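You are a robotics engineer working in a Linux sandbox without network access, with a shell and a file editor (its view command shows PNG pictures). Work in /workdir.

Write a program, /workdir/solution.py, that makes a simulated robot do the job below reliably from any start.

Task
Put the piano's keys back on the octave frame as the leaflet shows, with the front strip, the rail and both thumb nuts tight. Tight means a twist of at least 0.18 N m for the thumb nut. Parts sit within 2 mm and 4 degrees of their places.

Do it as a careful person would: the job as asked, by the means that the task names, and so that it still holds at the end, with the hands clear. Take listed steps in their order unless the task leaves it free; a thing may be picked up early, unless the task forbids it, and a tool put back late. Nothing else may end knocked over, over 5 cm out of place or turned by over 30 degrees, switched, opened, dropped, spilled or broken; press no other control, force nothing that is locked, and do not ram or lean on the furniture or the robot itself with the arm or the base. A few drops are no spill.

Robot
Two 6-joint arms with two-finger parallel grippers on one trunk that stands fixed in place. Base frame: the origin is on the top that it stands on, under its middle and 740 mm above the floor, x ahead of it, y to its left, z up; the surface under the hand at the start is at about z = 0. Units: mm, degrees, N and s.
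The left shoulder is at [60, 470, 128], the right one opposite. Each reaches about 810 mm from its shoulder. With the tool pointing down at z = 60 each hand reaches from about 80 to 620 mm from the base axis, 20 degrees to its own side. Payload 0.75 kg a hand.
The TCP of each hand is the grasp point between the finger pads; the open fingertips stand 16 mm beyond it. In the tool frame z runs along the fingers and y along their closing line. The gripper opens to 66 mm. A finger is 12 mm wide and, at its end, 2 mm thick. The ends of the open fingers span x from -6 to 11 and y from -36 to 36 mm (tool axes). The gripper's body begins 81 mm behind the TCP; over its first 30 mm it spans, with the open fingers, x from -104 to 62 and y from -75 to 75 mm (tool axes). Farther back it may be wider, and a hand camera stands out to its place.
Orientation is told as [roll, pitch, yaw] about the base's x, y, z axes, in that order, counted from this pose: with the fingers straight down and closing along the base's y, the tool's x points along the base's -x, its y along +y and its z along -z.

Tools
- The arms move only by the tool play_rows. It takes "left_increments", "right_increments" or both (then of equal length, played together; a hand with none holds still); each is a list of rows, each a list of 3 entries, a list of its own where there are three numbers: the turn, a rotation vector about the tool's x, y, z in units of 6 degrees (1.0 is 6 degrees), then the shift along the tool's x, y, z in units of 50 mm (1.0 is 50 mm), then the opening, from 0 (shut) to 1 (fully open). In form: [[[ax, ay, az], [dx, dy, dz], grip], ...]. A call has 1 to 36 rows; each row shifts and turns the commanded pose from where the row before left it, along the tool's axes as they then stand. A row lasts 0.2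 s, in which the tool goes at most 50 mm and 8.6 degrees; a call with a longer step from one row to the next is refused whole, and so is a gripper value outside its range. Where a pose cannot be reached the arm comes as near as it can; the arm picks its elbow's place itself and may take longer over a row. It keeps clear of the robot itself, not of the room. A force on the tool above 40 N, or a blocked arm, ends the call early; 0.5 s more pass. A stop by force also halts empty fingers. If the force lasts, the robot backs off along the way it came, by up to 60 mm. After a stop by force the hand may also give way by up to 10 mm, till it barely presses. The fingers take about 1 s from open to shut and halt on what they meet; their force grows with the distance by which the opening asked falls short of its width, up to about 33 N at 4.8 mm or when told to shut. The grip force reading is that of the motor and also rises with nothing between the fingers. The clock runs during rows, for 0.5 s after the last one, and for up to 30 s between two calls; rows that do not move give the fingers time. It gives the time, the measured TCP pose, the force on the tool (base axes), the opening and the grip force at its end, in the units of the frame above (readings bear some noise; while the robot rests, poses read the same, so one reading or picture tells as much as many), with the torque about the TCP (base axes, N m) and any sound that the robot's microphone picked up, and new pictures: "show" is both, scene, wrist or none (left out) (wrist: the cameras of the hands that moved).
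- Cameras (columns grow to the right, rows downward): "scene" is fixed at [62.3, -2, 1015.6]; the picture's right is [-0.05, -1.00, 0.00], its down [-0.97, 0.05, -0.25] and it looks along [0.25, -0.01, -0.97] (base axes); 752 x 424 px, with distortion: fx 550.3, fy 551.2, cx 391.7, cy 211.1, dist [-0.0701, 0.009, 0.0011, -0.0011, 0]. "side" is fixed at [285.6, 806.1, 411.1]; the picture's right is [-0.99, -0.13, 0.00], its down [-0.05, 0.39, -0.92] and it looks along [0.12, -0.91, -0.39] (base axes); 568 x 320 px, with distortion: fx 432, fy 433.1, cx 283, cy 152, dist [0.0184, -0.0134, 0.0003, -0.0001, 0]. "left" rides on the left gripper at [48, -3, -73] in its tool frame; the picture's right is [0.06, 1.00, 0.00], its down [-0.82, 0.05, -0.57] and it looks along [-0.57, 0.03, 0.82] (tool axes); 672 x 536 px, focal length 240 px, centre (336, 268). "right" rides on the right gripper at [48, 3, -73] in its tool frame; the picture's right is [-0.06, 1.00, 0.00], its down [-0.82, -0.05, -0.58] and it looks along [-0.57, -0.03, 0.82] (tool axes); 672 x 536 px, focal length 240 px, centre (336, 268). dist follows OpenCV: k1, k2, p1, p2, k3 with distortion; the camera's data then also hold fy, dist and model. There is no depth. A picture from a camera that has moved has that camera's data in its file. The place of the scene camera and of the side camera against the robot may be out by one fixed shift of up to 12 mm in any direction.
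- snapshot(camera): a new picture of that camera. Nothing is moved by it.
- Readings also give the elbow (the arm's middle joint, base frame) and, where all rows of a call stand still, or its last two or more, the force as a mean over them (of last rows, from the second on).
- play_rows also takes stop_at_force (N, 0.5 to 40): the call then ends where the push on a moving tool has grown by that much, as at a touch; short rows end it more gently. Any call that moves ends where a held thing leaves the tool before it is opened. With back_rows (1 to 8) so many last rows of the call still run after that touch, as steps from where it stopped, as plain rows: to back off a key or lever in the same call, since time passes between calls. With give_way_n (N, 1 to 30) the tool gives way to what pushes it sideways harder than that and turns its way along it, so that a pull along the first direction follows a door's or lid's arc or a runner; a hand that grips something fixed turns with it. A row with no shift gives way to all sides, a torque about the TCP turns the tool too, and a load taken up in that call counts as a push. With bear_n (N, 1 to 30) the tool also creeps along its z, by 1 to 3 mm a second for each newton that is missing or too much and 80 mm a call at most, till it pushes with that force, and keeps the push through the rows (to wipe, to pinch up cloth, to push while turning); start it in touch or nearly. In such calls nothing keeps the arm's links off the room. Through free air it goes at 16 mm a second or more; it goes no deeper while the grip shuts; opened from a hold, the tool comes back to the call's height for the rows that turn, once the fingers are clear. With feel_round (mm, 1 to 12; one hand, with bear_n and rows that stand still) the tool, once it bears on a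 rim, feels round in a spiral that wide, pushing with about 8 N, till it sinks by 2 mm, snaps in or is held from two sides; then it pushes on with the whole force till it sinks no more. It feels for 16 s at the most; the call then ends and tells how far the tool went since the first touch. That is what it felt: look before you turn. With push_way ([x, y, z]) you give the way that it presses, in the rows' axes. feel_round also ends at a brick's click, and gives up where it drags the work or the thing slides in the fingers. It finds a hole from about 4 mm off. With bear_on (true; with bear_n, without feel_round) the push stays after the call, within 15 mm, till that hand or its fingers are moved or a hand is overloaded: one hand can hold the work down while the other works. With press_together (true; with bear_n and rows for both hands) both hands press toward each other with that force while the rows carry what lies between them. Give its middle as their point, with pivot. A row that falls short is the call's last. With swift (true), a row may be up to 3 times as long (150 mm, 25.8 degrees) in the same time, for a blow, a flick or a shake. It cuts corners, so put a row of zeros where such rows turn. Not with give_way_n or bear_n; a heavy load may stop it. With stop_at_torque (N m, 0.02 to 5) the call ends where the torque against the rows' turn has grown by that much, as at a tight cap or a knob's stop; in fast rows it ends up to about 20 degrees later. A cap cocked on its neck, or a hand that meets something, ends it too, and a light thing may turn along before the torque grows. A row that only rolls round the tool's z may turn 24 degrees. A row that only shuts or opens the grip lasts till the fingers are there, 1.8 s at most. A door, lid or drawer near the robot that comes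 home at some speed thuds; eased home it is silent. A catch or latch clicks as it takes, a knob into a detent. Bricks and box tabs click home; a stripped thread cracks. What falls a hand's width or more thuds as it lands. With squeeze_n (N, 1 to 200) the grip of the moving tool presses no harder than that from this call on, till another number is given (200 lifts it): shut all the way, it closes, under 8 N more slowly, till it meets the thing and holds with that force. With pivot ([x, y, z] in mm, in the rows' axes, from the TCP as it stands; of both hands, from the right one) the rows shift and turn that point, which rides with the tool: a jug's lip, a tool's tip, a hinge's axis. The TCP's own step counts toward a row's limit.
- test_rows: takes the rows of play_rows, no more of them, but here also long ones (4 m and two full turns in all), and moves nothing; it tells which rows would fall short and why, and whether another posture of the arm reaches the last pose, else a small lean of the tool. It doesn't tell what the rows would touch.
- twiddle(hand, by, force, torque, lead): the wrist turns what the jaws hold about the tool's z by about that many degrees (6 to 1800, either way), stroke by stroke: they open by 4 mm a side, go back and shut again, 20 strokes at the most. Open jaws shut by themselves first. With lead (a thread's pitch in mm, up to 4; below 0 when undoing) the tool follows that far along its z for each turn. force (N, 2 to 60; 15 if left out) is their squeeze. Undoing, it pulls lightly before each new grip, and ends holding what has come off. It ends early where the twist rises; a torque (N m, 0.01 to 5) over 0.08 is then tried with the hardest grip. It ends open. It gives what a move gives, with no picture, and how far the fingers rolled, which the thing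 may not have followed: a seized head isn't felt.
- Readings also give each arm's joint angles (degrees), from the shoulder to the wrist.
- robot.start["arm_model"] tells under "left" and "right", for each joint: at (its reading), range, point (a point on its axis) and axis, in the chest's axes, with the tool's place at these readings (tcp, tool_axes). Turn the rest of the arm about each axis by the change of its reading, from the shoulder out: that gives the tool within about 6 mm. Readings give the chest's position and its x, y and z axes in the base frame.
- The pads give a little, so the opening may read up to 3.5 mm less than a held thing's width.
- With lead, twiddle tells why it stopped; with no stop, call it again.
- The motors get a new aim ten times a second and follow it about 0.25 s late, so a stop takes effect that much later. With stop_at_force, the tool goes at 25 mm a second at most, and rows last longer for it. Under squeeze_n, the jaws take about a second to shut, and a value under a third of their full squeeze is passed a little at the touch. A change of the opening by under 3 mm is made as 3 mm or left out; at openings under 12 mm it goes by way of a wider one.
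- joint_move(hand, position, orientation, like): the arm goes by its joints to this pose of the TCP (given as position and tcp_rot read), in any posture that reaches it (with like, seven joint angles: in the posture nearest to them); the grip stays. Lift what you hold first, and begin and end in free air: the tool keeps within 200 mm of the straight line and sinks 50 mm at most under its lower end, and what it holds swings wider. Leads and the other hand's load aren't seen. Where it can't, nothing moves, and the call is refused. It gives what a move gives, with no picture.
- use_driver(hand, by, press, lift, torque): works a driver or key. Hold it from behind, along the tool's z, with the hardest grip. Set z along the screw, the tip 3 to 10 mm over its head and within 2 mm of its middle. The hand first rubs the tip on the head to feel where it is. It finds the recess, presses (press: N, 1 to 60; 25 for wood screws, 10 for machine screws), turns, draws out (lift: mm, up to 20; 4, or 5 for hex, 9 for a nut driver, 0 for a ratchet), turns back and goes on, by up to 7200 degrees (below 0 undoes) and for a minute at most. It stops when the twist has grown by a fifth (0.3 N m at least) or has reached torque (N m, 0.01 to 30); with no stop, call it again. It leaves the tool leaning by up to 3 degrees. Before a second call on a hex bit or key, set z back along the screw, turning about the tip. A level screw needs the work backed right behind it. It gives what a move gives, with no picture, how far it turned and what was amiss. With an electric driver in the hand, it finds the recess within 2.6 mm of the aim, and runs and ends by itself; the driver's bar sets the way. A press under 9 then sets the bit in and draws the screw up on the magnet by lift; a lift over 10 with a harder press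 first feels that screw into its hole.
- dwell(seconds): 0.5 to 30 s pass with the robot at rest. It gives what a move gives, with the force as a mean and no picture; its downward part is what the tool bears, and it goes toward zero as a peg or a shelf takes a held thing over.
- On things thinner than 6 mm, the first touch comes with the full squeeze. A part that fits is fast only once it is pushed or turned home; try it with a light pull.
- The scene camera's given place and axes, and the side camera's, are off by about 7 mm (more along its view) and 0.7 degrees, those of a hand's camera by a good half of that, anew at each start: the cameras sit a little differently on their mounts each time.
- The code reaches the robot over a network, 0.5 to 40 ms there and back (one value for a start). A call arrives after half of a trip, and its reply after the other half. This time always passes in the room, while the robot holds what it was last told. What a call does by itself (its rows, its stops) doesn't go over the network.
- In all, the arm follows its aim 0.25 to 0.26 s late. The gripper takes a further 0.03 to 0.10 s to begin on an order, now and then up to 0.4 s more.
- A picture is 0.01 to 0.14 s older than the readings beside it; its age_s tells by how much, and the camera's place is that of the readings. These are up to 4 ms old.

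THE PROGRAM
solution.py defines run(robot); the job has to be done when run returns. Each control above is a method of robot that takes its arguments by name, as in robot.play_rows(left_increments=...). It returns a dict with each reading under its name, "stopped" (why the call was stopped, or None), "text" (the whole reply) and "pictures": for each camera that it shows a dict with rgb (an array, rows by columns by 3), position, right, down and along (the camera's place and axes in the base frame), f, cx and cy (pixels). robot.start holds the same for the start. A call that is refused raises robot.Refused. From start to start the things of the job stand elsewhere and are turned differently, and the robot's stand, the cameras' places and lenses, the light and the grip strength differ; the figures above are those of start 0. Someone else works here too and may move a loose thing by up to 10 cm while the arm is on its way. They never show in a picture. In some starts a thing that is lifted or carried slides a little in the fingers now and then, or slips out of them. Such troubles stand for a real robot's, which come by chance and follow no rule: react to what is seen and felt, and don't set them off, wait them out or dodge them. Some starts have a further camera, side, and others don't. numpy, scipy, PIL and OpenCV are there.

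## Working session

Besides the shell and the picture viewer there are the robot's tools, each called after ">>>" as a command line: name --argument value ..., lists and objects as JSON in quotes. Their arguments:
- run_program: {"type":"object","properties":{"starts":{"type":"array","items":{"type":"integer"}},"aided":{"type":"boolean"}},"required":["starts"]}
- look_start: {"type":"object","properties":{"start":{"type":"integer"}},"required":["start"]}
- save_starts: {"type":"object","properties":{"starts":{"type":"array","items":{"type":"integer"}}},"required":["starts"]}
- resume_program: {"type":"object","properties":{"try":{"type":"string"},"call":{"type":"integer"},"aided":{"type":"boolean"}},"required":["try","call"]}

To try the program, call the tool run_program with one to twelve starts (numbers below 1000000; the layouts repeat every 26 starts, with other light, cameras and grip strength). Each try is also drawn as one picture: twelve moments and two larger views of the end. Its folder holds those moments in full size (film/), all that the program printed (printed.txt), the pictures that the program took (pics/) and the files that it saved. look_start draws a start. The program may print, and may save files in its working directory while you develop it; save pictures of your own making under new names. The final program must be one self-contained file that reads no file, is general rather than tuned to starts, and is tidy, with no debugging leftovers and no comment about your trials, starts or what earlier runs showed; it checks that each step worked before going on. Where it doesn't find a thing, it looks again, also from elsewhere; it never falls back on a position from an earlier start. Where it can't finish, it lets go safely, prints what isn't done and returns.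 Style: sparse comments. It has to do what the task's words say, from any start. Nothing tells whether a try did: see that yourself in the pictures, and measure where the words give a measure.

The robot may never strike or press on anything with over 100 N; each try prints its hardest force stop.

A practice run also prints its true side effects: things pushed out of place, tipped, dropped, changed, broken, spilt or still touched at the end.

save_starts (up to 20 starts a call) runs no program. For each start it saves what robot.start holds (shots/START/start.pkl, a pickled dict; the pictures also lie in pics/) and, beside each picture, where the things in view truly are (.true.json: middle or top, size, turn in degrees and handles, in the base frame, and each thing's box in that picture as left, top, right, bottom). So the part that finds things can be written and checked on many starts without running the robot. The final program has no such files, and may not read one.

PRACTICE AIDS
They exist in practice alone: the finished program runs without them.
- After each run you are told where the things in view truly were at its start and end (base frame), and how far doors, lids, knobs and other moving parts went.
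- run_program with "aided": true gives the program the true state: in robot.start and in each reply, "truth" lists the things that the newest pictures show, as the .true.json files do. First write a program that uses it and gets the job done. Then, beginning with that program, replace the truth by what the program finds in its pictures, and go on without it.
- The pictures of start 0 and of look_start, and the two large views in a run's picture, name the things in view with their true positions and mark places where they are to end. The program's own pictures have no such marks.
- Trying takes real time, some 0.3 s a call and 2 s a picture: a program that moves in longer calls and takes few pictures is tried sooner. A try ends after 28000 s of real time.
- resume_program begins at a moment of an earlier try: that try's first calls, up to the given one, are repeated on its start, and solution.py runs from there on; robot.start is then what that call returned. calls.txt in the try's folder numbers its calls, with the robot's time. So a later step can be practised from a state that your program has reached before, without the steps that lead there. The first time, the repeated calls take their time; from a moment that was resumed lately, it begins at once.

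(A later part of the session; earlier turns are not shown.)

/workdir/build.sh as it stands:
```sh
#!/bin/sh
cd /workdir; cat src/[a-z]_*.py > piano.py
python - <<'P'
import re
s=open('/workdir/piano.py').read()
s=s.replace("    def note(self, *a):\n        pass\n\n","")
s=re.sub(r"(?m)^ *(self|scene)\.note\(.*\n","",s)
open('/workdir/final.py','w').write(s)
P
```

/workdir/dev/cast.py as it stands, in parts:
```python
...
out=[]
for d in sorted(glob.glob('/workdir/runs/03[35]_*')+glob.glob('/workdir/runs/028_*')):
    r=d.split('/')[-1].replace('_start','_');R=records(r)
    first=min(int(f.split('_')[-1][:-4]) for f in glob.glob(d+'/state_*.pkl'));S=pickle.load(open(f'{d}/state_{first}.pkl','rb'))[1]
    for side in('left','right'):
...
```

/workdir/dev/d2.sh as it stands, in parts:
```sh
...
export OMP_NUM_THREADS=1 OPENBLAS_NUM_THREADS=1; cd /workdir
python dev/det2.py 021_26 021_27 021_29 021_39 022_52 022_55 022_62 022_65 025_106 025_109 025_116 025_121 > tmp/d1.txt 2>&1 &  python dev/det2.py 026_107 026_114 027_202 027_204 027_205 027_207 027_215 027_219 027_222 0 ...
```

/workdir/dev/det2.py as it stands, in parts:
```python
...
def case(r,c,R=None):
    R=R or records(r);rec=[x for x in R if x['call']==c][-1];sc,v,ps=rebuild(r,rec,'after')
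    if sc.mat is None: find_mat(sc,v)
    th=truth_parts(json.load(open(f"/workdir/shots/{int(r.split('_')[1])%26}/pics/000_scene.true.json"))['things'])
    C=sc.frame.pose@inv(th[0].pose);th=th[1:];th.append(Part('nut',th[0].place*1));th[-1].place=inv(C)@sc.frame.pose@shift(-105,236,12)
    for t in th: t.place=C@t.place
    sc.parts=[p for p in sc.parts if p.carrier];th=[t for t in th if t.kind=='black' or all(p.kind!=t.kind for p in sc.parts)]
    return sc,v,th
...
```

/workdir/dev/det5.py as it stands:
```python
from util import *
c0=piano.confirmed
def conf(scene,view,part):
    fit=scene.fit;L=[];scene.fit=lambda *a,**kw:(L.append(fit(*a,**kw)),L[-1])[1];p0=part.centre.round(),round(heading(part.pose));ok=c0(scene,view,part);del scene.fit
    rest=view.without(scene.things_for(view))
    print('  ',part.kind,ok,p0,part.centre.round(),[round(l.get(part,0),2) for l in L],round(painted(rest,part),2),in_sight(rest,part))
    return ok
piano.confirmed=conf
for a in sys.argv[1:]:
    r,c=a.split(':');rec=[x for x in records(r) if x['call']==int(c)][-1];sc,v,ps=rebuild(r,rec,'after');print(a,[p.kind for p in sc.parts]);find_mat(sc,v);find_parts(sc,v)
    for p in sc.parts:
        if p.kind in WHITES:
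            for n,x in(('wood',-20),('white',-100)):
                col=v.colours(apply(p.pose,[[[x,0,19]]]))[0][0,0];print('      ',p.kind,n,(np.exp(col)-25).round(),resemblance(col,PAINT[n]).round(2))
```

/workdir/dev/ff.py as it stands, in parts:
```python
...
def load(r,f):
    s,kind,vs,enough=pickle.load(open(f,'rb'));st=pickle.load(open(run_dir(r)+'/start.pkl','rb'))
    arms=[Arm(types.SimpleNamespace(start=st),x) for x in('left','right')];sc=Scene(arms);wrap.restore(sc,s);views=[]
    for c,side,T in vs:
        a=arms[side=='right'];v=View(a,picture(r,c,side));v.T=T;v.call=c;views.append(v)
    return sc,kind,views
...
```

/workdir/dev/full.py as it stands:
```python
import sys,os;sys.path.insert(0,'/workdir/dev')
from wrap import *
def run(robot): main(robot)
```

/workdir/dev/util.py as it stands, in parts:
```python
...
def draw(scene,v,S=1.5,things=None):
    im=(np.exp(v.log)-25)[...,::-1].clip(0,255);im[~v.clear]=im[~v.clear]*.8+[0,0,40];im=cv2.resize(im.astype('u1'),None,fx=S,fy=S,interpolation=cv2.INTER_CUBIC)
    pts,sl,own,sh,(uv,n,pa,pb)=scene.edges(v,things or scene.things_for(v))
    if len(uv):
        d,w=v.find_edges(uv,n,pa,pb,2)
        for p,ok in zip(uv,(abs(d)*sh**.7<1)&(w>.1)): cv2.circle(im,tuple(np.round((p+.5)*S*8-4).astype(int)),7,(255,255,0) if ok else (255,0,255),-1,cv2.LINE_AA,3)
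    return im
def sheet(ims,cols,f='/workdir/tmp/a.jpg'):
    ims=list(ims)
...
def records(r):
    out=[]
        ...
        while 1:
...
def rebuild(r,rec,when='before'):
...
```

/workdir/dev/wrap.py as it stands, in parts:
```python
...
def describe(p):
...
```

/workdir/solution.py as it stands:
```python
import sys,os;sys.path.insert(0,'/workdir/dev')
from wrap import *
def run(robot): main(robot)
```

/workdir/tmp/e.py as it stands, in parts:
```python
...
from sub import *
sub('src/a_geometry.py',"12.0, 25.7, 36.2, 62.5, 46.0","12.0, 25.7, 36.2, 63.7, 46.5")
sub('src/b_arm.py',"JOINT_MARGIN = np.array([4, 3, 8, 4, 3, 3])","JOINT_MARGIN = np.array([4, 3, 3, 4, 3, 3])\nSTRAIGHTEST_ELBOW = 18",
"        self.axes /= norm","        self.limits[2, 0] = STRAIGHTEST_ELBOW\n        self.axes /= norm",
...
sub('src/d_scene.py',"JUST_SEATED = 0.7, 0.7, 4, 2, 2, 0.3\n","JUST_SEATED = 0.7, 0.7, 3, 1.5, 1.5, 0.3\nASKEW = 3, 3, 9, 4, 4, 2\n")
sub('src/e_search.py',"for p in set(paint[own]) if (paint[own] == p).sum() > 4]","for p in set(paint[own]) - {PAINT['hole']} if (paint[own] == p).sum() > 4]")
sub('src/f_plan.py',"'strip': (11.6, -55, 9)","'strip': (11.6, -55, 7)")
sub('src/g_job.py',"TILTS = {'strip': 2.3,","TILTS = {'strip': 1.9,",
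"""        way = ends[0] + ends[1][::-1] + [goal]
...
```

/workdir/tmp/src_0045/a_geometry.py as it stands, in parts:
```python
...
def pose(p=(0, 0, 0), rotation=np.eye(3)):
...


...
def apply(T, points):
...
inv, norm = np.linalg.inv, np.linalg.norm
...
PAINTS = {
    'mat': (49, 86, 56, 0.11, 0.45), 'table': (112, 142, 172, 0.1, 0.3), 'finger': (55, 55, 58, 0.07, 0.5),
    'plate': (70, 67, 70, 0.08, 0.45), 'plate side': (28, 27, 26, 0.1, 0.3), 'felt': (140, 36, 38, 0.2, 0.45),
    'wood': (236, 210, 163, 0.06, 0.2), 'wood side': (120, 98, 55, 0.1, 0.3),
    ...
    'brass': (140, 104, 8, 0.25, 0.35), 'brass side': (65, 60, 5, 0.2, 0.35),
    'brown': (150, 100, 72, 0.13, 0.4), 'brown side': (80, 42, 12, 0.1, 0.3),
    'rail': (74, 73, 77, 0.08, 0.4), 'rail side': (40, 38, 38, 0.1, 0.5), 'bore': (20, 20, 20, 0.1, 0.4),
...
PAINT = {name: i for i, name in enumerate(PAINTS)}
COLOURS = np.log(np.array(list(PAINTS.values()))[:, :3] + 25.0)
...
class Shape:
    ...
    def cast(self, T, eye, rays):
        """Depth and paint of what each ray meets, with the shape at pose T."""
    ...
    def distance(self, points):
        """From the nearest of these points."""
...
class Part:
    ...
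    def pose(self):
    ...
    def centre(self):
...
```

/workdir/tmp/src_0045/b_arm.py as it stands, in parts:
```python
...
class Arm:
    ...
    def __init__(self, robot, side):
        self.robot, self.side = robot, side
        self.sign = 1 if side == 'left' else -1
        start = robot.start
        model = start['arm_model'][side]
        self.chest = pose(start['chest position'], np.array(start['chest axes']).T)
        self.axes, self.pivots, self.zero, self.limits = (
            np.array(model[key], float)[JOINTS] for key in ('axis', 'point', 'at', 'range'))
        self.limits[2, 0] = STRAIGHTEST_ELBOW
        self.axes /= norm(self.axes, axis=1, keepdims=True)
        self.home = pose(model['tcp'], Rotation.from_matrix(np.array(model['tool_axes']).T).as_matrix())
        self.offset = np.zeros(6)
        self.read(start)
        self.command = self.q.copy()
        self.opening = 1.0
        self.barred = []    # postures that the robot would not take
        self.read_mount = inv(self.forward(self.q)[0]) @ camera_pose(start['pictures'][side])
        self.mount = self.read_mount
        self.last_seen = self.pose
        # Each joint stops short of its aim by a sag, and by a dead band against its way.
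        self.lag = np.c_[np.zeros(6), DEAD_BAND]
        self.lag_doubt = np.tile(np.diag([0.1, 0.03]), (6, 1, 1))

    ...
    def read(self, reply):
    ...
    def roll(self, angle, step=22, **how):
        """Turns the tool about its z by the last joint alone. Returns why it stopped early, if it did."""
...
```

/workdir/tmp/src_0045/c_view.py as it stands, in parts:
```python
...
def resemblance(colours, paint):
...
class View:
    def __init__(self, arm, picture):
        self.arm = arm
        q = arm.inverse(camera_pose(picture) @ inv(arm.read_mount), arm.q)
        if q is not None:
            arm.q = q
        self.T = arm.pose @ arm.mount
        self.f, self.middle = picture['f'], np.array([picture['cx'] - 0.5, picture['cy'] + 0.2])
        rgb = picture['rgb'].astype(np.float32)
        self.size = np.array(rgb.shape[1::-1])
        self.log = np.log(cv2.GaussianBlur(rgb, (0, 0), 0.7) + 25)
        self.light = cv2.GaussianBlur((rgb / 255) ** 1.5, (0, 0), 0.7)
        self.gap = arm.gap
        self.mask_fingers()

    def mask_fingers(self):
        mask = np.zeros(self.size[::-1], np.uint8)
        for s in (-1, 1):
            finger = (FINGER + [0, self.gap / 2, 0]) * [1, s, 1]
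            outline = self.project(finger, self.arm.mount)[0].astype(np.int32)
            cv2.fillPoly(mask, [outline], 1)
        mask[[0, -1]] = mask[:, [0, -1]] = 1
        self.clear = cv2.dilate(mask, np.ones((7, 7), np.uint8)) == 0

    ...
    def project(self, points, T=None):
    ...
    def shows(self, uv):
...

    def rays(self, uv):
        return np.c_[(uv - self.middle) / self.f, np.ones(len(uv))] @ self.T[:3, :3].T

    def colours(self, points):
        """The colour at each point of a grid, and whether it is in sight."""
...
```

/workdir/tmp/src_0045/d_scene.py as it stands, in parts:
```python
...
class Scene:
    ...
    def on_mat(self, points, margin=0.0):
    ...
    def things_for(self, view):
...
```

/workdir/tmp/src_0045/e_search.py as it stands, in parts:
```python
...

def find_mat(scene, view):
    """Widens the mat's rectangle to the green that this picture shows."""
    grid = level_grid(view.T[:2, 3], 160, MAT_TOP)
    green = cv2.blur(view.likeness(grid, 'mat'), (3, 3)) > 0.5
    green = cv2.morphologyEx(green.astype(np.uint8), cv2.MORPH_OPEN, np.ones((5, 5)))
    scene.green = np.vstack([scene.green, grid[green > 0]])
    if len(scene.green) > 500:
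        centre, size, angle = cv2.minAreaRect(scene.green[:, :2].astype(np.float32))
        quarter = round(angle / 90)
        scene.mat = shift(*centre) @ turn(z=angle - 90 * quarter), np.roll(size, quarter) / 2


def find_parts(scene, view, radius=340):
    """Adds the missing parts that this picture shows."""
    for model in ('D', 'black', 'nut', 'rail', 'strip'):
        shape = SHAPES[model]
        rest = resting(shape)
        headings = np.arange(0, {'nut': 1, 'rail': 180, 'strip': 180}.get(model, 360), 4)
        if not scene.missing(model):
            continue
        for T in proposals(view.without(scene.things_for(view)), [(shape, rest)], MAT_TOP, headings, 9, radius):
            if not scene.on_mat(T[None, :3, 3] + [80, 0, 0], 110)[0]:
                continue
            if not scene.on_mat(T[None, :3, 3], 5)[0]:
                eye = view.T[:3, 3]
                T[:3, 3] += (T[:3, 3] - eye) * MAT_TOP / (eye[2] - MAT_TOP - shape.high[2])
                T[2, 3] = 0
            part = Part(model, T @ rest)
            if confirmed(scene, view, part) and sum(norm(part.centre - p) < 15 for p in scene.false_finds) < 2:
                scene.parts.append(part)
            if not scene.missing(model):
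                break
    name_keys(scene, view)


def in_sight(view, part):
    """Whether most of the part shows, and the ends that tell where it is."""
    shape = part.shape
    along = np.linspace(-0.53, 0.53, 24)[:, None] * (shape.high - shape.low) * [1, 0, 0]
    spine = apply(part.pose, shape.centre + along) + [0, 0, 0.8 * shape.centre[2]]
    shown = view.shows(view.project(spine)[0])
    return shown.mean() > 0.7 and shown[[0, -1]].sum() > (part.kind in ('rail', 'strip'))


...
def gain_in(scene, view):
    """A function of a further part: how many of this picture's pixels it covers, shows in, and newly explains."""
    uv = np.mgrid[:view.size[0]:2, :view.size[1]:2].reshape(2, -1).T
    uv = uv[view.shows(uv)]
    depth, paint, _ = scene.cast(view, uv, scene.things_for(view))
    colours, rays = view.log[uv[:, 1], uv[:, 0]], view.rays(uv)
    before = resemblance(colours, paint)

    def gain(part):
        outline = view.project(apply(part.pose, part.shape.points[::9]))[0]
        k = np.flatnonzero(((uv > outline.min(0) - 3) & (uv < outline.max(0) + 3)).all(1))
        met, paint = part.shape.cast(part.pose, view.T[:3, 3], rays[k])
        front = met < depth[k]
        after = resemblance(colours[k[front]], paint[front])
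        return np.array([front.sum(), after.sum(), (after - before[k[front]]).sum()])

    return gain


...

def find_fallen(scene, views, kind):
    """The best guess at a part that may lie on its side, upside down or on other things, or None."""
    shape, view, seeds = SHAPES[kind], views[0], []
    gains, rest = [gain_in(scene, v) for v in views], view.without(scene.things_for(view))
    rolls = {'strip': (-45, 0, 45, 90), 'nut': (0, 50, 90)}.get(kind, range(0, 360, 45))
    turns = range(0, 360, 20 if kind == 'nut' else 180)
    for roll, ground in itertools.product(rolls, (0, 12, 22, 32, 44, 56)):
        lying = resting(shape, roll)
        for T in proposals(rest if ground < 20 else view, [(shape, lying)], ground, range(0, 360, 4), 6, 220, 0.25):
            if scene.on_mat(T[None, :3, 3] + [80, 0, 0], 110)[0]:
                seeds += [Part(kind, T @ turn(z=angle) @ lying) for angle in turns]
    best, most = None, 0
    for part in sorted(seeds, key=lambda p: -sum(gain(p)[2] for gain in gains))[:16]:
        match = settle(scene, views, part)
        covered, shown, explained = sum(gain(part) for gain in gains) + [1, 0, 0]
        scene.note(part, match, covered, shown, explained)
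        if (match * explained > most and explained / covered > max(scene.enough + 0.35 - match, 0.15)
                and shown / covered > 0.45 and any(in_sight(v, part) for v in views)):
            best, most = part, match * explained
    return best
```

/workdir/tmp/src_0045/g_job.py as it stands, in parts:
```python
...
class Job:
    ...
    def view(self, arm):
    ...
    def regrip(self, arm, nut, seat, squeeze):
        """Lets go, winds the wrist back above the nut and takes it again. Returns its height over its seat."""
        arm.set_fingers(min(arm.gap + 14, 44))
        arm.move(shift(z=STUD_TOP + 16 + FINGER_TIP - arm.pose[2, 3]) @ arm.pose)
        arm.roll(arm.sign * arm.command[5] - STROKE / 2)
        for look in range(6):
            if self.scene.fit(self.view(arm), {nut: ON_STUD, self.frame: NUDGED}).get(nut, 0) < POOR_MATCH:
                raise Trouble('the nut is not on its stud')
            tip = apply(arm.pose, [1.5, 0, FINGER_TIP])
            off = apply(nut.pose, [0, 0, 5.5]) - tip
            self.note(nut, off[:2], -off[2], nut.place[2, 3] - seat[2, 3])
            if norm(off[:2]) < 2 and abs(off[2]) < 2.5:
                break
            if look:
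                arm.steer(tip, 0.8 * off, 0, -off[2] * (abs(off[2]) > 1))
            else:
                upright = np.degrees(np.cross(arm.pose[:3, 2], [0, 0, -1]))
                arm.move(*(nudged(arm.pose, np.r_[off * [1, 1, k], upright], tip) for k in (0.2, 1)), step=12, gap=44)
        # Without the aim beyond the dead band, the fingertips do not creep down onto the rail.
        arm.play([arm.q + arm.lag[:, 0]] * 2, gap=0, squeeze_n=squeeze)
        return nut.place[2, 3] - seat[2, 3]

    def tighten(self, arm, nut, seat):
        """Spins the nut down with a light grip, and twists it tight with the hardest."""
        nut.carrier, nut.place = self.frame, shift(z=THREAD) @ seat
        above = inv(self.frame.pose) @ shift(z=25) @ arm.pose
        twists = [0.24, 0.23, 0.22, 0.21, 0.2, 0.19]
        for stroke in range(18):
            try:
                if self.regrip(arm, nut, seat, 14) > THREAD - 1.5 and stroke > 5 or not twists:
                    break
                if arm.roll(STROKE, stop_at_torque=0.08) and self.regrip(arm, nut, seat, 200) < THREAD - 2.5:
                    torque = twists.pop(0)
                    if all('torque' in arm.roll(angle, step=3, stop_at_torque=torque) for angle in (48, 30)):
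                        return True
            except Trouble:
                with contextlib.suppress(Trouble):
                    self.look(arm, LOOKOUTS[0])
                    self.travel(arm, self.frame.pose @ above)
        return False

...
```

View /workdir/tmp/a.jpg

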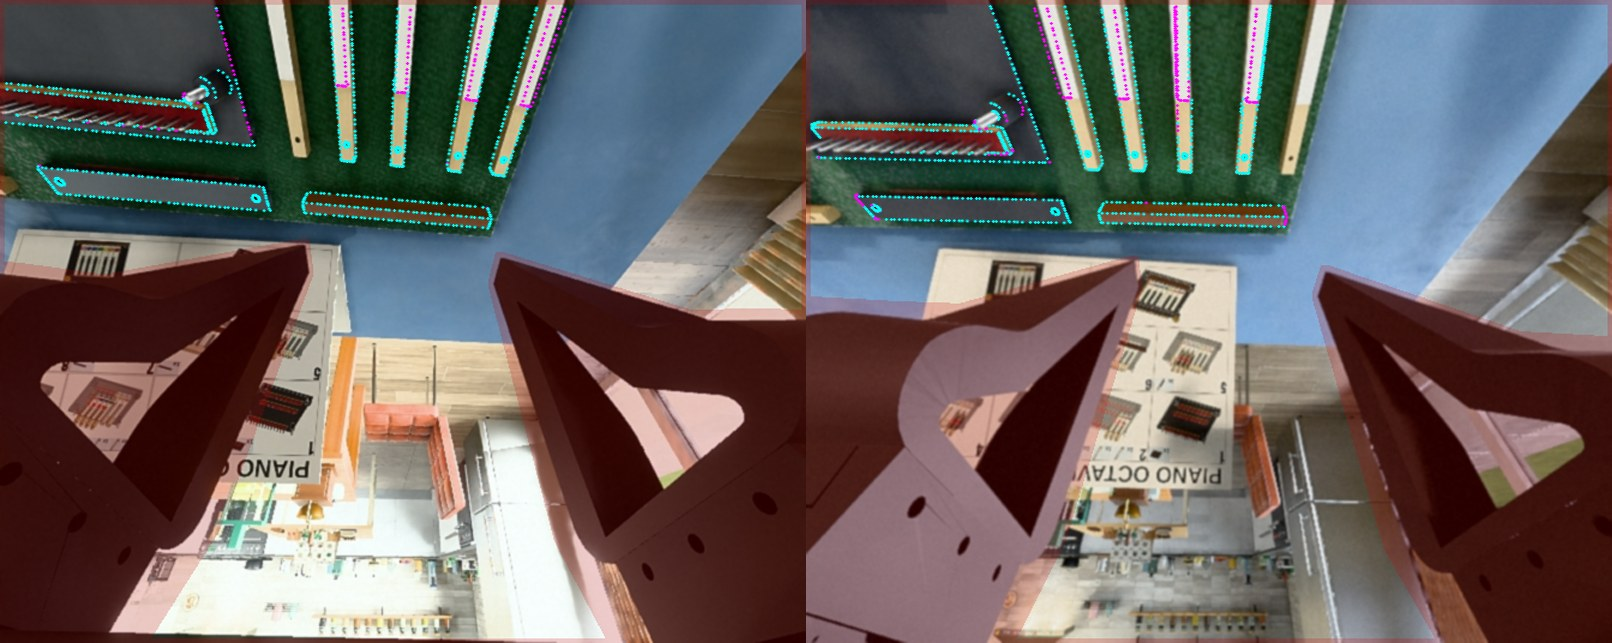

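```bash
cd /workdir; python - <<'P'
import re
def sub(f,a,b):
    s=open(f).read();assert s.count(a)==1,(f,a,s.count(a));open(f,'w').write(s.replace(a,b))
sub('src/a_geometry.py',"'table': (112, 142, 172, 0.1, 0.3)","'table': (107, 142, 176, 0.1, 0.3)")
sub('src/a_geometry.py',"'plate': (70, 67, 70, 0.08, 0.45)","'plate': (67, 67, 70, 0.08, 0.45)")
sub('src/b_arm.py',"""        self.mount = self.read_mount
""","""        self.mount = self.read_mount
        self.tints = []     # the colour cast of its camera, as seen in each picture
""")
sub('src/c_view.py',"""        self.log = np.log(cv2.GaussianBlur(rgb, (0, 0), 0.7) + 25)
""","""        self.raw_log = np.log(cv2.GaussianBlur(rgb, (0, 0), 0.7) + 25)
        self.remove_tint()
""")
sub('src/c_view.py',"""    def mask_fingers(self):
""","""    def remove_tint(self):
        self.log = self.raw_log - np.median(self.arm.tints or [0], axis=0).astype(np.float32)

    def mask_fingers(self):
""")
sub('src/c_view.py',"""    def rays(self, uv):
""","""    def pixels(self, step):
        uv = np.mgrid[:self.size[0]:step, :self.size[1]:step].reshape(2, -1).T
        return uv[self.shows(uv)]

    def rays(self, uv):
""")
sub('src/e_search.py',"""    uv = np.mgrid[:view.size[0]:2, :view.size[1]:2].reshape(2, -1).T
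    uv = uv[view.shows(uv)]
""","""    uv = view.pixels(2)
""")
sub('src/e_search.py',"""def find_parts(scene, view, radius=340):
""","""def find_tint(scene, view):
    \"\"\"Learns the camera's colour cast from the table round the mat and from the frame's plate.\"\"\"
    uv = view.pixels(3)
    depth, paint, _ = scene.cast(view, uv, scene.things_for(view))
    near = scene.on_mat(view.T[:3, 3] + view.rays(uv) * depth[:, None], 60)
    off = view.raw_log[uv[:, 1], uv[:, 0]] - COLOURS[paint]
    samples = [(off - off.mean(1, keepdims=True))[near & (paint == PAINT[name])] for name in ('table', 'plate')]
    if min(map(len, samples)) > 100:
        view.arm.tints.append(0.75 * np.mean([np.median(sample, axis=0) for sample in samples], axis=0))
        view.remove_tint()


def find_parts(scene, view, radius=340):
""")
sub('src/g_job.py',"""            find_mat(scene, view)
""","""            find_mat(scene, view)
            find_tint(scene, view)
""")
sub('src/e_search.py',"""        if (match * explained > most and explained / covered > max(scene.enough + 0.35 - match, 0.15)
                and shown / covered > 0.45 and any(in_sight(v, part) for v in views)):
""","""        if (match * explained > most and explained / covered > max(scene.enough + 0.35 - match, 0.15)
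                and shown / covered > 0.45 and any(in_sight(v, part) for v in views)
                and not any(overlap(part, thing) for thing in scene.things_for(view))):
""")
sub('src/e_search.py',"""def find_fallen(scene, views, kind):
""","""def overlap(part, thing):
    \"\"\"Whether the part's middle line runs through the thing for some way.\"\"\"
    points = apply(inv(thing.pose), spine(part, 0.45))
    return sum(thing.shape.distance(point[None]) == 0 for point in points) > len(points) / 5


def find_fallen(scene, views, kind):
""")
sub('src/e_search.py',"""def in_sight(view, part):
    \"\"\"Whether most of the part shows, and the ends that tell where it is.\"\"\"
    shape = part.shape
    along = np.linspace(-0.53, 0.53, 24)[:, None] * (shape.high - shape.low) * [1, 0, 0]
    spine = apply(part.pose, shape.centre + along) + [0, 0, 0.8 * shape.centre[2]]
    shown = view.shows(view.project(spine)[0])
""","""def spine(part, half):
    \"\"\"Points along the part, to this share of its length from its middle.\"\"\"
    along = np.linspace(-half, half, 24)[:, None] * (part.shape.high - part.shape.low) * [1, 0, 0]
    return apply(part.pose, part.shape.centre + along)


def in_sight(view, part):
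    \"\"\"Whether most of the part shows, and the ends that tell where it is.\"\"\"
    shown = view.shows(view.project(spine(part, 0.53) + [0, 0, 0.8 * part.shape.centre[2]])[0])
""")
sub('src/g_job.py',"""                    if all('torque' in arm.roll(angle, step=3, stop_at_torque=torque) for angle in (48, 30)):
""","""                    if all('torque' in arm.roll(angle, step=3, stop_at_torque=twist)
                           for angle, twist in ((48, torque), (30, min(torque, 0.2)))):
""")
sub('src/g_job.py',"""            if norm(off[:2]) < 2 and abs(off[2]) < 2.5:
""","""            if (abs(off @ arm.pose[:3, :3]) < [2, 1.1, 2.5]).all():
""")
sub('dev/det2.py',"""    if sc.mat is None: find_mat(sc,v)
""","""    if sc.mat is None: find_mat(sc,v)
    find_tint(sc,v)
""")
P
./build.sh; export OMP_NUM_THREADS=1; cd dev; (python det2.py 035_558 035_559 035_560 035_561 035_562 035_563 035_564 035_565 035_566 035_567 035_568 035_569 > ../tmp/det_a1.txt 2>&1 &  python det2.py 033_520 033_521 033_522 033_523 033_524 033_525 033_526 033_527 033_528 033_529 033_530 033_531 > ../tmp/det_a2.txt 2>&1; wait); cat ../tmp/det_a1.txt ../tmp/det_a2.txt
```

```text
035_558 9: FALSE black [351.00 170.00];
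035_559 14: -D2 -black6;
035_560
035_561
035_562 7: strip~12; 14: -black1 -D2 -black3 -F5 -black6 -black8 -black10;
035_563 14: -black3 -black6;
035_564 14: -black1;
035_565 5: -rail13 -nut15; 7: -nut15; 9: FALSE black [350.00 391.00];
035_566 9: FALSE black [342.00 366.00] FALSE black [340.00 259.00] FALSE black [341.00 319.00] FALSE black [339.00 210.00]; 14: -black1 -D2 -F5 -black6;
035_567
035_568 14: -black3;
035_569 14: -D2 -F5;
black/false 6 black/miss 12 black/ok 36 nut/miss 2 nut/ok 48 rail/miss 1 rail/ok 11 strip/off 1 strip/ok 22 white/miss 7 white/ok 143 time 3.2
033_520 9: FALSE black [346.00 134.00]; 14: -black3;
033_521 5: nut~18; 7: nut~18; 9: -strip12 FALSE black [363.00 138.00]; 14: -black3;
033_522
033_523 14: -black3 -black6;
033_524 5: nut~19; 7: nut~14;
033_525 9: -strip12 FALSE black [357.00 312.00];
033_526 5: B=C;
033_527 9: FALSE black [350.00 283.00] FALSE black [347.00 231.00] FALSE black [345.00 186.00];
033_528 14: -black3;
033_529
033_530 5: -rail13;
033_531 9: FALSE black [342.00 154.00] FALSE black [337.00 252.00] FALSE black [335.00 310.00] FALSE black [340.00 201.00];
black/false 10 black/miss 5 black/ok 41 nut/off 4 nut/ok 44 rail/miss 1 rail/ok 10 strip/miss 2 strip/ok 18 white/name 1 white/ok 155 time 3.3
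```

```bash
cd /workdir/dev; export OMP_NUM_THREADS=1; sed -i 's/    if sc.mat is None: find_mat(sc,v)/    find_mat(sc,v)/; s/    find_tint(sc,v)/    if not os.environ.get("NOTINT"): find_tint(sc,v)/' det2.py; R="035_558 035_559 035_560 035_561 035_562 035_563 035_564 035_565 035_566 035_567 035_568 035_569 033_520 033_521 033_522 033_523 033_524 033_525 033_526 033_527 033_528 033_529 033_530 033_531"; (python det2.py $R > ../tmp/det_a1.txt 2>&1 &  NOTINT=1 python det2.py $R > ../tmp/det_a2.txt 2>&1; wait); grep : ../tmp/det_a1.txt | cut -c1-150; tail -1 ../tmp/det_a1.txt; echo; grep : ../tmp/det_a2.txt | cut -c1-150; tail -1 ../tmp/det_a2.txt
```

```text
035_558 9: FALSE black [351.00 170.00];
035_565 5: -rail13 -nut15; 7: -nut15; 9: FALSE black [350.00 390.00];
035_566 9: FALSE black [342.00 366.00] FALSE black [340.00 259.00] FALSE black [341.00 319.00] FALSE black [339.00 210.00];
033_520 9: FALSE black [346.00 134.00];
033_521 5: nut~18; 7: nut~18; 9: -strip12 FALSE black [363.00 138.00]; 14: -black3;
033_524 5: nut~19; 7: nut~14;
033_525 9: -strip12 FALSE black [357.00 311.00];
033_526 5: B=C;
033_527 9: FALSE black [350.00 282.00] FALSE black [347.00 231.00] FALSE black [345.00 185.00];
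033_530 5: -rail13;
033_531 9: FALSE black [342.00 154.00] FALSE black [337.00 252.00] FALSE black [335.00 310.00] FALSE black [340.00 201.00];
black/false 16 black/miss 1 black/ok 95 nut/miss 2 nut/off 4 nut/ok 92 rail/miss 2 rail/ok 20 strip/miss 2 strip/ok 41 white/name 1 white/ok 309 time 3.1

035_562 7: -E4 -A9 -B11;
035_564 9: FALSE black [347.00 128.00];
035_565 5: -rail13 -nut15 FALSE black [328.00 439.00]; 7: -nut15; 9: FALSE black [350.00 390.00] FALSE black [345.00 331.00] FALSE black [341.00 283.0
035_566 9: FALSE black [342.00 366.00] FALSE black [340.00 259.00] FALSE black [341.00 319.00] FALSE black [339.00 210.00];
033_520 9: FALSE black [341.00 289.00] FALSE black [343.00 232.00] FALSE black [339.00 332.00] FALSE black [346.00 134.00] FALSE black [344.00 181.00]
033_521 5: nut~18; 7: nut~18; 9: FALSE black [369.00 292.00] FALSE black [363.00 138.00]; 14: -black3;
033_524 5: nut~19; 7: nut~14;
033_525 9: FALSE black [361.00 358.00] FALSE black [357.00 311.00] FALSE black [353.00 253.00] FALSE black [345.00 155.00];
033_527 9: FALSE black [350.00 282.00] FALSE black [347.00 231.00] FALSE black [345.00 185.00];
033_529 9: FALSE black [360.00 305.00] FALSE black [357.00 151.00] FALSE black [361.00 352.00];
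033_530 5: -rail13; 9: FALSE black [362.00 413.00]; 14: -black8;
033_531 9: FALSE black [342.00 154.00] FALSE black [340.00 201.00];
black/false 30 black/miss 2 black/ok 92 nut/miss 2 nut/off 4 nut/ok 92 rail/miss 2 rail/ok 21 strip/ok 43 white/miss 3 white/ok 303 time 3.0
```

```bash
cd /workdir/dev; export OMP_NUM_THREADS=1; sed -i 's/find_mat(sc,v);find_parts(sc,v)/find_mat(sc,v);find_tint(sc,v);print(v.arm.tints);sc.parts=[];find_parts(sc,v)/' det5.py; python det5.py 033_521:9 033_525:9 033_526:5 | grep -v '^       ' | cut -c1-150; python - <<'P'
from det2 import *
ims=[]
for r,c in(('033_521',9),('033_526',5)):
    sc,v,th=case(r,c);find_parts(sc,v)
    ims.append(draw(sc,v,1.2))
sheet(ims,2)
P
```

```text
033_521:9 ['A', 'D', 'E', 'B', 'nut', 'nut', 'C', 'G', 'strip']
[array([-0.04,  0.00,  0.04])]
   D False (array([344.00, 343.00,  22.00]), -4) [344.00 343.00  22.00] [] 0.98 True
   D False (array([342.00, 295.00,  22.00]), -4) [342.00 295.00  22.00] [] 0.83 True
   D False (array([339.00, 235.00,  22.00]), -4) [339.00 235.00  22.00] [] 0.88 False
   D False (array([339.00, 185.00,  22.00]), -4) [339.00 185.00  22.00] [] 0.96 False
   D False (array([337.00, 140.00,  22.00]), -4) [337.00 140.00  22.00] [] 0.97 False
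   E False (array([487.00, 225.00,  22.00]), 176) [486.00 220.00  22.00] [0, 0] 0.0 True
   black True (array([364.00, 138.00,  28.00]), -4) [363.00 137.00  28.00] [np.float64(0.72)] 0.42 True
   black False (array([367.00, 238.00,  28.00]), -8) [367.00 235.00  28.00] [np.float64(0.73)] 0.37 True
   black False (array([369.00, 290.00,  28.00]), 0) [369.00 291.00  28.00] [np.float64(0.61)] 0.38 True
   black False (array([367.00, 185.00,  28.00]), -4) [367.00 185.00  28.00] [np.float64(0.55)] 0.38 True
   black False (array([372.00, 338.00,  28.00]), 0) [371.00 340.00  28.00] [np.float64(0.61)] 0.37 True
   rail True (array([479.00, -15.00,  19.00]), 88) [480.00 -31.00  19.00] [np.float64(0.95)] 0.98 True
   strip False (array([489.00, 233.00,  25.00]), 88) [490.00 234.00  25.00] [np.float64(0.94)] 0.35 True
   strip False (array([487.00, 173.00,  25.00]), 88) [487.00 173.00  25.00] [] 0.11 False
   strip False (array([492.00, 293.00,  25.00]), 88) [491.00 293.00  25.00] [np.float64(0.28)] 0.04 True
033_525:9 ['A', 'E', 'B', 'D', 'nut', 'nut', 'G', 'C', 'strip']
[array([-0.05,  0.01,  0.05])]
   D False (array([333.00, 361.00,  22.00]), -4) [333.00 361.00  22.00] [] 0.8 False
   D False (array([325.00, 254.00,  22.00]), -4) [325.00 254.00  22.00] [] 0.75 False
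   D False (array([323.00, 204.00,  22.00]), -4) [323.00 204.00  22.00] [] 0.91 False
   D False (array([330.00, 314.00,  22.00]), -4) [330.00 314.00  22.00] [] 0.63 False
   D False (array([318.00, 159.00,  22.00]), -4) [318.00 159.00  22.00] [] 0.94 False
   black False (array([360.00, 356.00,  28.00]), 0) [360.00 357.00  28.00] [np.float64(0.74)] 0.39 True
   black False (array([355.00, 254.00,  28.00]), -8) [353.00 253.00  28.00] [np.float64(0.81)] 0.39 True
   black True (array([358.00, 311.00,  28.00]), -4) [357.00 311.00  28.00] [np.float64(0.81)] 0.4 True
   black False (array([350.00, 204.00,  28.00]), -4) [349.00 202.00  28.00] [np.float64(0.82)] 0.38 True
   black False (array([348.00, 156.00,  28.00]), -4) [346.00 155.00  28.00] [np.float64(0.76)] 0.38 True
   rail False (array([458.00,   8.00,  19.00]), 84) [457.00   8.00  19.00] [np.float64(0.39)] 0.56 True
   rail False (array([460.00,  73.00,  19.00]), 88) [460.00  73.00  19.00] [np.float64(0.42)] 0.01 True
   rail False (array([455.00, -57.00,  19.00]), 88) [455.00 -57.00  19.00] [] 0.41 False
   strip False (array([477.00, 248.00,  25.00]), 84) [476.00 247.00  25.00] [np.float64(1.0)] 0.38 True
   strip False (array([470.00, 176.00,  25.00]), 84) [470.00 176.00  25.00] [np.float64(0.34)] 0.07 True
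   strip False (array([390.00, 351.00,  25.00]), 176) [390.00 351.00  25.00] [] 0.33 False
033_526:5 []
[array([-0.00, -0.01,  0.02])]
   E True (array([318.00, 175.00,  22.00]), -12) [317.00 178.00  22.00] [np.float64(0.95), np.float64(0.95)] 0.96 True
   A True (array([310.00, 128.00,  22.00]), -8) [310.00 129.00  22.00] [np.float64(1.0), np.float64(1.0)] 0.96 True
   C True (array([325.00, 225.00,  22.00]), -12) [325.00 222.00  22.00] [np.float64(0.62), np.float64(0.64)] 0.69 True
   D True (array([ 255.00, -190.00,   22.00]), -8) [ 257.00 -189.00   22.00] [np.float64(0.99), np.float64(0.99)] 0.98 True
   nut True (array([200.00, 218.00,  21.00]), 0) [199.00 220.00  21.00] [np.float64(0.95)] 1.0 True
   nut True (array([210.00, 281.00,  21.00]), 0) [209.00 283.00  21.00] [np.float64(0.89)] 1.0 True
   strip False (array([470.00, 196.00,  25.00]), 80) [470.00 196.00  25.00] [] 0.81 False
   strip False (array([460.00, 136.00,  25.00]), 80) [460.00 136.00  25.00] [np.float64(0.42)] 0.09 True
   strip False (array([480.00, 256.00,  25.00]), 80) [480.00 256.00  25.00] [] 0.98 False
   strip False (array([ 238.00, -209.00,   25.00]), 172) [ 237.00 -209.00   25.00] [np.float64(0.55)] 0.37 True
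```

View /workdir/tmp/a.jpg

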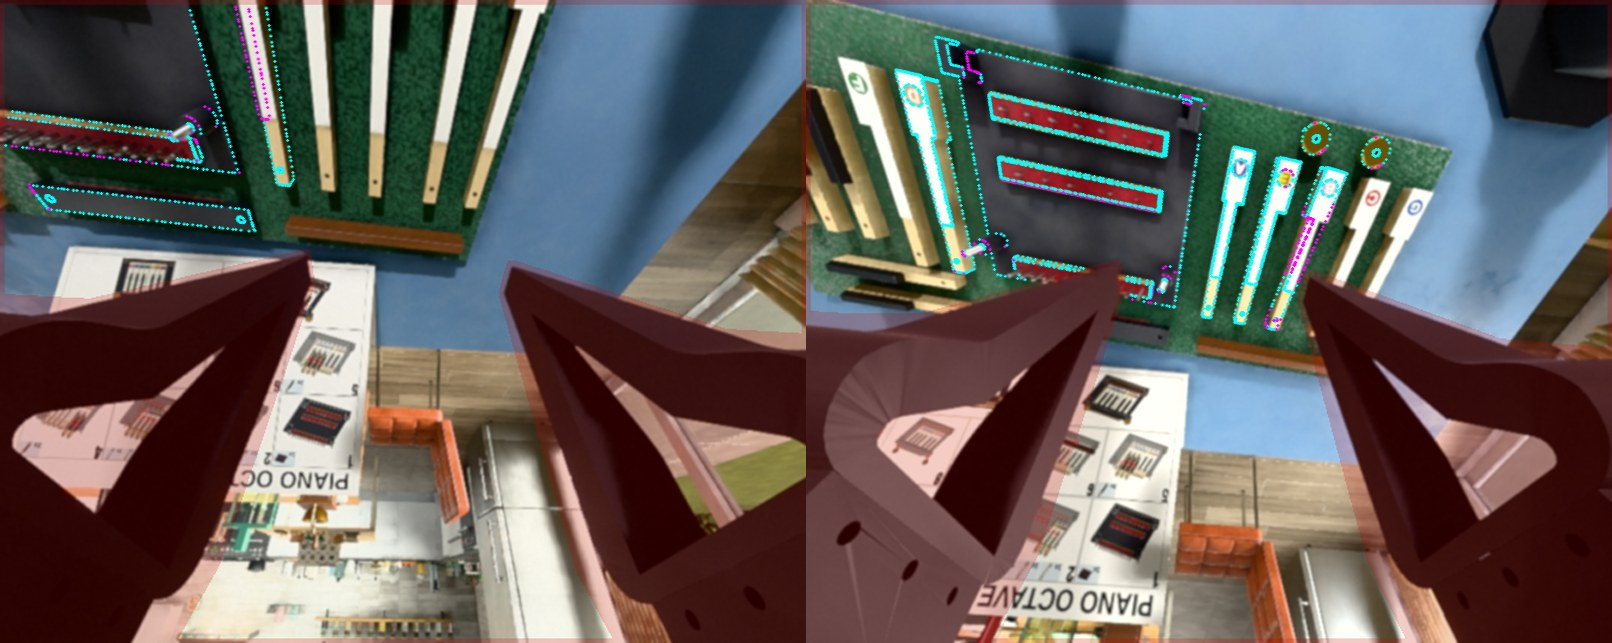

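```bash
cd /workdir/dev; export OMP_NUM_THREADS=1; python - <<'P'
from det2 import *
rows=[]
for d in sorted(glob.glob('/workdir/runs/03[35]_*')+glob.glob('/workdir/runs/028_*')):
    r=d.split('/')[-1].replace('_start','_');R=records(r)
    first=min(int(f.split('_')[-1][:-4]) for f in glob.glob(d+'/state_*.pkl'))
    seen=0
    for rec in R:
        ks=[i for i,(k,T,c) in enumerate(rec['after']['parts']) if k=='strip' and c is None]
        if ks and rec['match'].get(ks[0],0)>.85 and (rec['call']<=first or ks[0] in rec['free']) and seen<4:
            seen+=1;sc,v,ps=rebuild(r,rec,'after');p=ps[ks[0]]
            if rec['call']<=first: find_mat(sc,v);find_tint(sc,v)
            else: continue
            pts=apply(p.pose,[[[x,0,25.8] for x in np.linspace(-90,90,19)]]);col,sh=v.colours(pts)
            if sh.sum()>8: rows.append(np.median(col[sh],0))
for r,c in(('033_521',9),('033_525',9)):
    rec=[x for x in records(r) if x['call']==c][-1];sc,v,ps=rebuild(r,rec,'after');find_mat(sc,v);find_tint(sc,v);p=[p for p in ps if p.kind=='strip'][0]
    pts=apply(p.pose,[[[x,0,25.8] for x in np.linspace(-90,90,19)]]);col,sh=v.colours(pts);print(r,np.exp(np.median(col[sh],0))-25)
rows=np.array(rows);off=rows-COLOURS[PAINT['brown']];h=off[:,::2]-off[:,1:2]
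print(len(rows));print(np.percentile(h,[0,5,25,50,75,95,100],axis=0).T,np.percentile(off.mean(1),[0,5,50,95,100]))
print(np.sort(resemblance(rows,PAINT['brown'])))
P
```

```text
033_521 [103.51  59.34  24.31]
033_525 [105.02  58.44  25.84]
29
[[-0.28 -0.22 -0.03 -0.01  0.02  0.08  0.11]
 [-0.28 -0.21 -0.08 -0.01  0.00  0.19  0.24]] [-0.46 -0.43 -0.04  0.44  0.67]
[0.29 0.34 0.54 0.63 0.84 0.87 0.92 0.94 0.96 1.00 1.00 1.00 1.00 1.00 1.00 1.00 1.00 1.00 1.00 1.00 1.00 1.00 1.00 1.00 1.00 1.00 1.00 1.00 1.00]
```

```bash
cd /workdir; sed -i "s/'brown': (150, 100, 72, 0.13, 0.4)/'brown': (150, 100, 72, 0.16, 0.4)/" src/a_geometry.py; ./build.sh; cd dev; export OMP_NUM_THREADS=1; ls ../runs/*/fallen_*.pkl | wc -l; cat > ff2.py <<'P'
from ff import *
fs=sorted(glob.glob('/workdir/runs/*/fallen_*.pkl'));fs=[f for f in fs if int(f[-5])>1 or '035_' in f or '033_' in f]
for f in fs[int(sys.argv[1])::2]:
    r=f.split('/')[-2].replace('_start','_')
    try: sc,kind,views=load(r,f)
    except Exception as e: print(r,f[-12:],'ERR',e);continue
    L=[];o0=piano.overlap
    def ov(p,t):
        pts=apply(inv(t.pose),spine(p,.45));n=sum(t.shape.distance(x[None])==0 for x in pts)
        if n: L.append((p.centre.round().tolist(),t.kind,int(n)))
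        return o0(p,t)
    piano.overlap=ov;o=piano.find_fallen(sc,views,kind);piano.overlap=o0
    print(r,f.split('/')[-1][7:-4],kind,o and wrap.describe(o),L,flush=True)
P
(timeout 560 python ff2.py 0 > ../tmp/f0.txt 2>&1 & timeout 560 python ff2.py 1 > ../tmp/f1.txt 2>&1; wait); sort ../tmp/f0.txt ../tmp/f1.txt | cut -c1-200
```

```text
159
031_0 37_3 black black [ 324.07 -343.53   16.12] roll -95 pitch -0 yaw 1 []
031_0 93_3 black black [ 324.12 -323.63   17.48] roll 90 pitch 0 yaw 1 []
031_1 138_3 black black [ 453.53 -286.84   18.44] roll 92 pitch -0 yaw 87 []
031_1 51_3 B B [372.15 195.76  38.00] roll 166 pitch -8 yaw -42 []
031_1 81_3 B B [176.62 -10.98  35.94] roll 90 pitch -14 yaw -5 []
031_3 150_3 black black [ 454.65 -214.89   19.25] roll 91 pitch -1 yaw 81 []
031_3 38_3 G G [326.18 442.83   9.84] roll 180 pitch 0 yaw 7 []
031_3 75_3 G G [91.14  7.33 10.95] roll 180 pitch 0 yaw 94 []
031_9 118_3 B B [330.48 259.88  19.17] roll -91 pitch 4 yaw -3 []
031_9 200_3 black black [ 456.89 -270.56   18.52] roll 91 pitch 0 yaw 88 []
031_9 51_3 A A [319.73 126.01  21.98] roll 90 pitch 1 yaw -4 []
032_10 69_3 strip strip [496.78 355.65  16.04] roll -91 pitch 0 yaw 77 []
032_13 51_3 strip strip [487.93 269.46  16.70] roll 89 pitch -1 yaw -95 []
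032_26 150_3 strip strip [494.96 233.06  15.36] roll 92 pitch 2 yaw 88 []
032_26 83_2 G G [322.78 315.78  32.43] roll 79 pitch -6 yaw -30 []
032_27 191_3 nut nut [217.98 248.09  23.37] roll 55 pitch -1 yaw 114 [([219.0, 250.0, 22.0], 'nut', 1)]
032_27 205_2 nut None []
032_27 258_3 strip strip [490.82 225.56  16.64] roll 88 pitch -0 yaw 92 []
032_27 37_3 D D [ 311.03 -164.26   21.86] roll -90 pitch 2 yaw -3 []
032_29 211_3 strip strip [498.53 288.12  17.55] roll 90 pitch 1 yaw 87 []
032_29 63_3 A A [314.32 201.14  22.21] roll 90 pitch 2 yaw -12 []
032_39 132_3 strip strip [515.04 257.10   8.28] roll 54 pitch 1 yaw -97 []
032_39 326_3 nut nut [213.91 340.30  18.72] roll -13 pitch -5 yaw -44 []
032_39 65_3 black black [ 258.16 -225.05   17.53] roll -95 pitch 0 yaw 9 []
032_52 112_3 strip strip [478.82 238.96  15.36] roll 91 pitch 1 yaw 96 []
032_52 179_3 black black [ 324.91 -279.45   17.23] roll -95 pitch -0 yaw 5 []
032_52 191_3 black black [ 324.93 -279.64   16.84] roll -96 pitch -0 yaw 5 []
032_52 203_3 black black [ 324.80 -279.95   17.06] roll -96 pitch 0 yaw 5 []
032_52 215_3 black black [ 324.63 -280.03   17.02] roll -95 pitch 0 yaw 5 []
032_52 227_3 black black [ 324.61 -280.14   17.02] roll -95 pitch 0 yaw 5 []
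032_52 56_3 nut None []
032_52 70_2 nut nut [211.10 248.50  23.02] roll 96 pitch -0 yaw 139 []
032_55 102_3 nut nut [193.25 309.44  25.94] roll 89 pitch 0 yaw 36 []
032_55 116_3 nut nut [194.74 308.35  19.66] roll 90 pitch -0 yaw 37 []
032_55 128_3 nut nut [193.23 308.87  25.66] roll 89 pitch -0 yaw 28 []
032_55 180_3 nut nut [212.20 243.39  26.17] roll 55 pitch -1 yaw 50 []
032_55 194_2 nut nut [194.20 308.24  26.81] roll 89 pitch -0 yaw 27 []
032_55 208_3 nut nut [211.92 246.22  25.51] roll 84 pitch -0 yaw 56 []
032_55 222_2 nut nut [193.63 304.83  25.77] roll 54 pitch 2 yaw 143 []
032_55 234_2 nut nut [193.31 305.29  24.22] roll 52 pitch -5 yaw 133 []
032_55 244_3 nut nut [211.78 243.71  27.47] roll 53 pitch -7 yaw 59 []
032_55 258_3 nut nut [193.64 304.84  24.90] roll 45 pitch 7 yaw 107 []
032_55 270_3 nut nut [193.69 308.26  25.47] roll 89 pitch -0 yaw 27 []
032_55 37_3 F F [ 320.34 -164.99   22.23] roll -90 pitch -0 yaw -1 []
033_521 284_1 black black [ 290.67 -288.97   29.61] roll -0 pitch 0 yaw -5 []
033_521 290_3 black black [ 296.43 -372.35   29.37] roll -1 pitch 1 yaw -4 []
033_521 293_1 black None []
033_521 296_1 black None []
033_521 299_1 black None []
033_521 302_1 black None []
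033_529 575_1 nut nut [195.34 258.98  25.66] roll 90 pitch -0 yaw -175 []
033_529 581_2 nut nut [193.12 262.80  17.92] roll 88 pitch -0 yaw -16 []
033_530 378_1 black black [ 425.97 -183.55   18.27] roll -94 pitch 0 yaw 93 []
033_530 384_3 black black [ 425.49 -183.67   18.23] roll -90 pitch 0 yaw 93 []
033_531 520_1 nut nut [302.64 130.37  25.92] roll 91 pitch 0 yaw 137 []
033_531 526_2 nut nut [304.90 134.38  25.27] roll 90 pitch -0 yaw 86 []
034_533 248_3 nut nut [125.82  18.08  13.30] roll 88 pitch -0 yaw 133 []
034_533 262_3 nut nut [105.58  -1.83  13.01] roll 88 pitch -0 yaw 131 []
035_562 125_1 E None []
035_562 127_1 E None []
035_562 130_1 E None []
035_562 133_1 E None []
035_562 136_1 E None []
035_562 139_1 E None []
035_562 142_1 E None []
035_562 145_1 E E [316.25 268.38  25.02] roll -0 pitch 1 yaw -6 []
035_562 151_3 E E [316.51 269.79  22.27] roll -0 pitch 0 yaw -6 []
035_562 249_1 G None [([286.0, 71.0, 42.0], 'F', 8)]
035_562 255_3 G None [([284.0, 59.0, 46.0], 'F', 24), ([288.0, 102.0, 44.0], 'D', 24)]
035_562 268_1 G None [([284.0, 60.0, 42.0], 'F', 24), ([288.0, 102.0, 42.0], 'D', 24)]
035_562 274_3 G None []
035_562 276_1 G None []
035_562 279_1 G None []
035_562 282_1 G None []
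035_562 285_1 G None []
```

```bash
cd /workdir; cp dev/full.py solution.py
```

```text
(no output)
```

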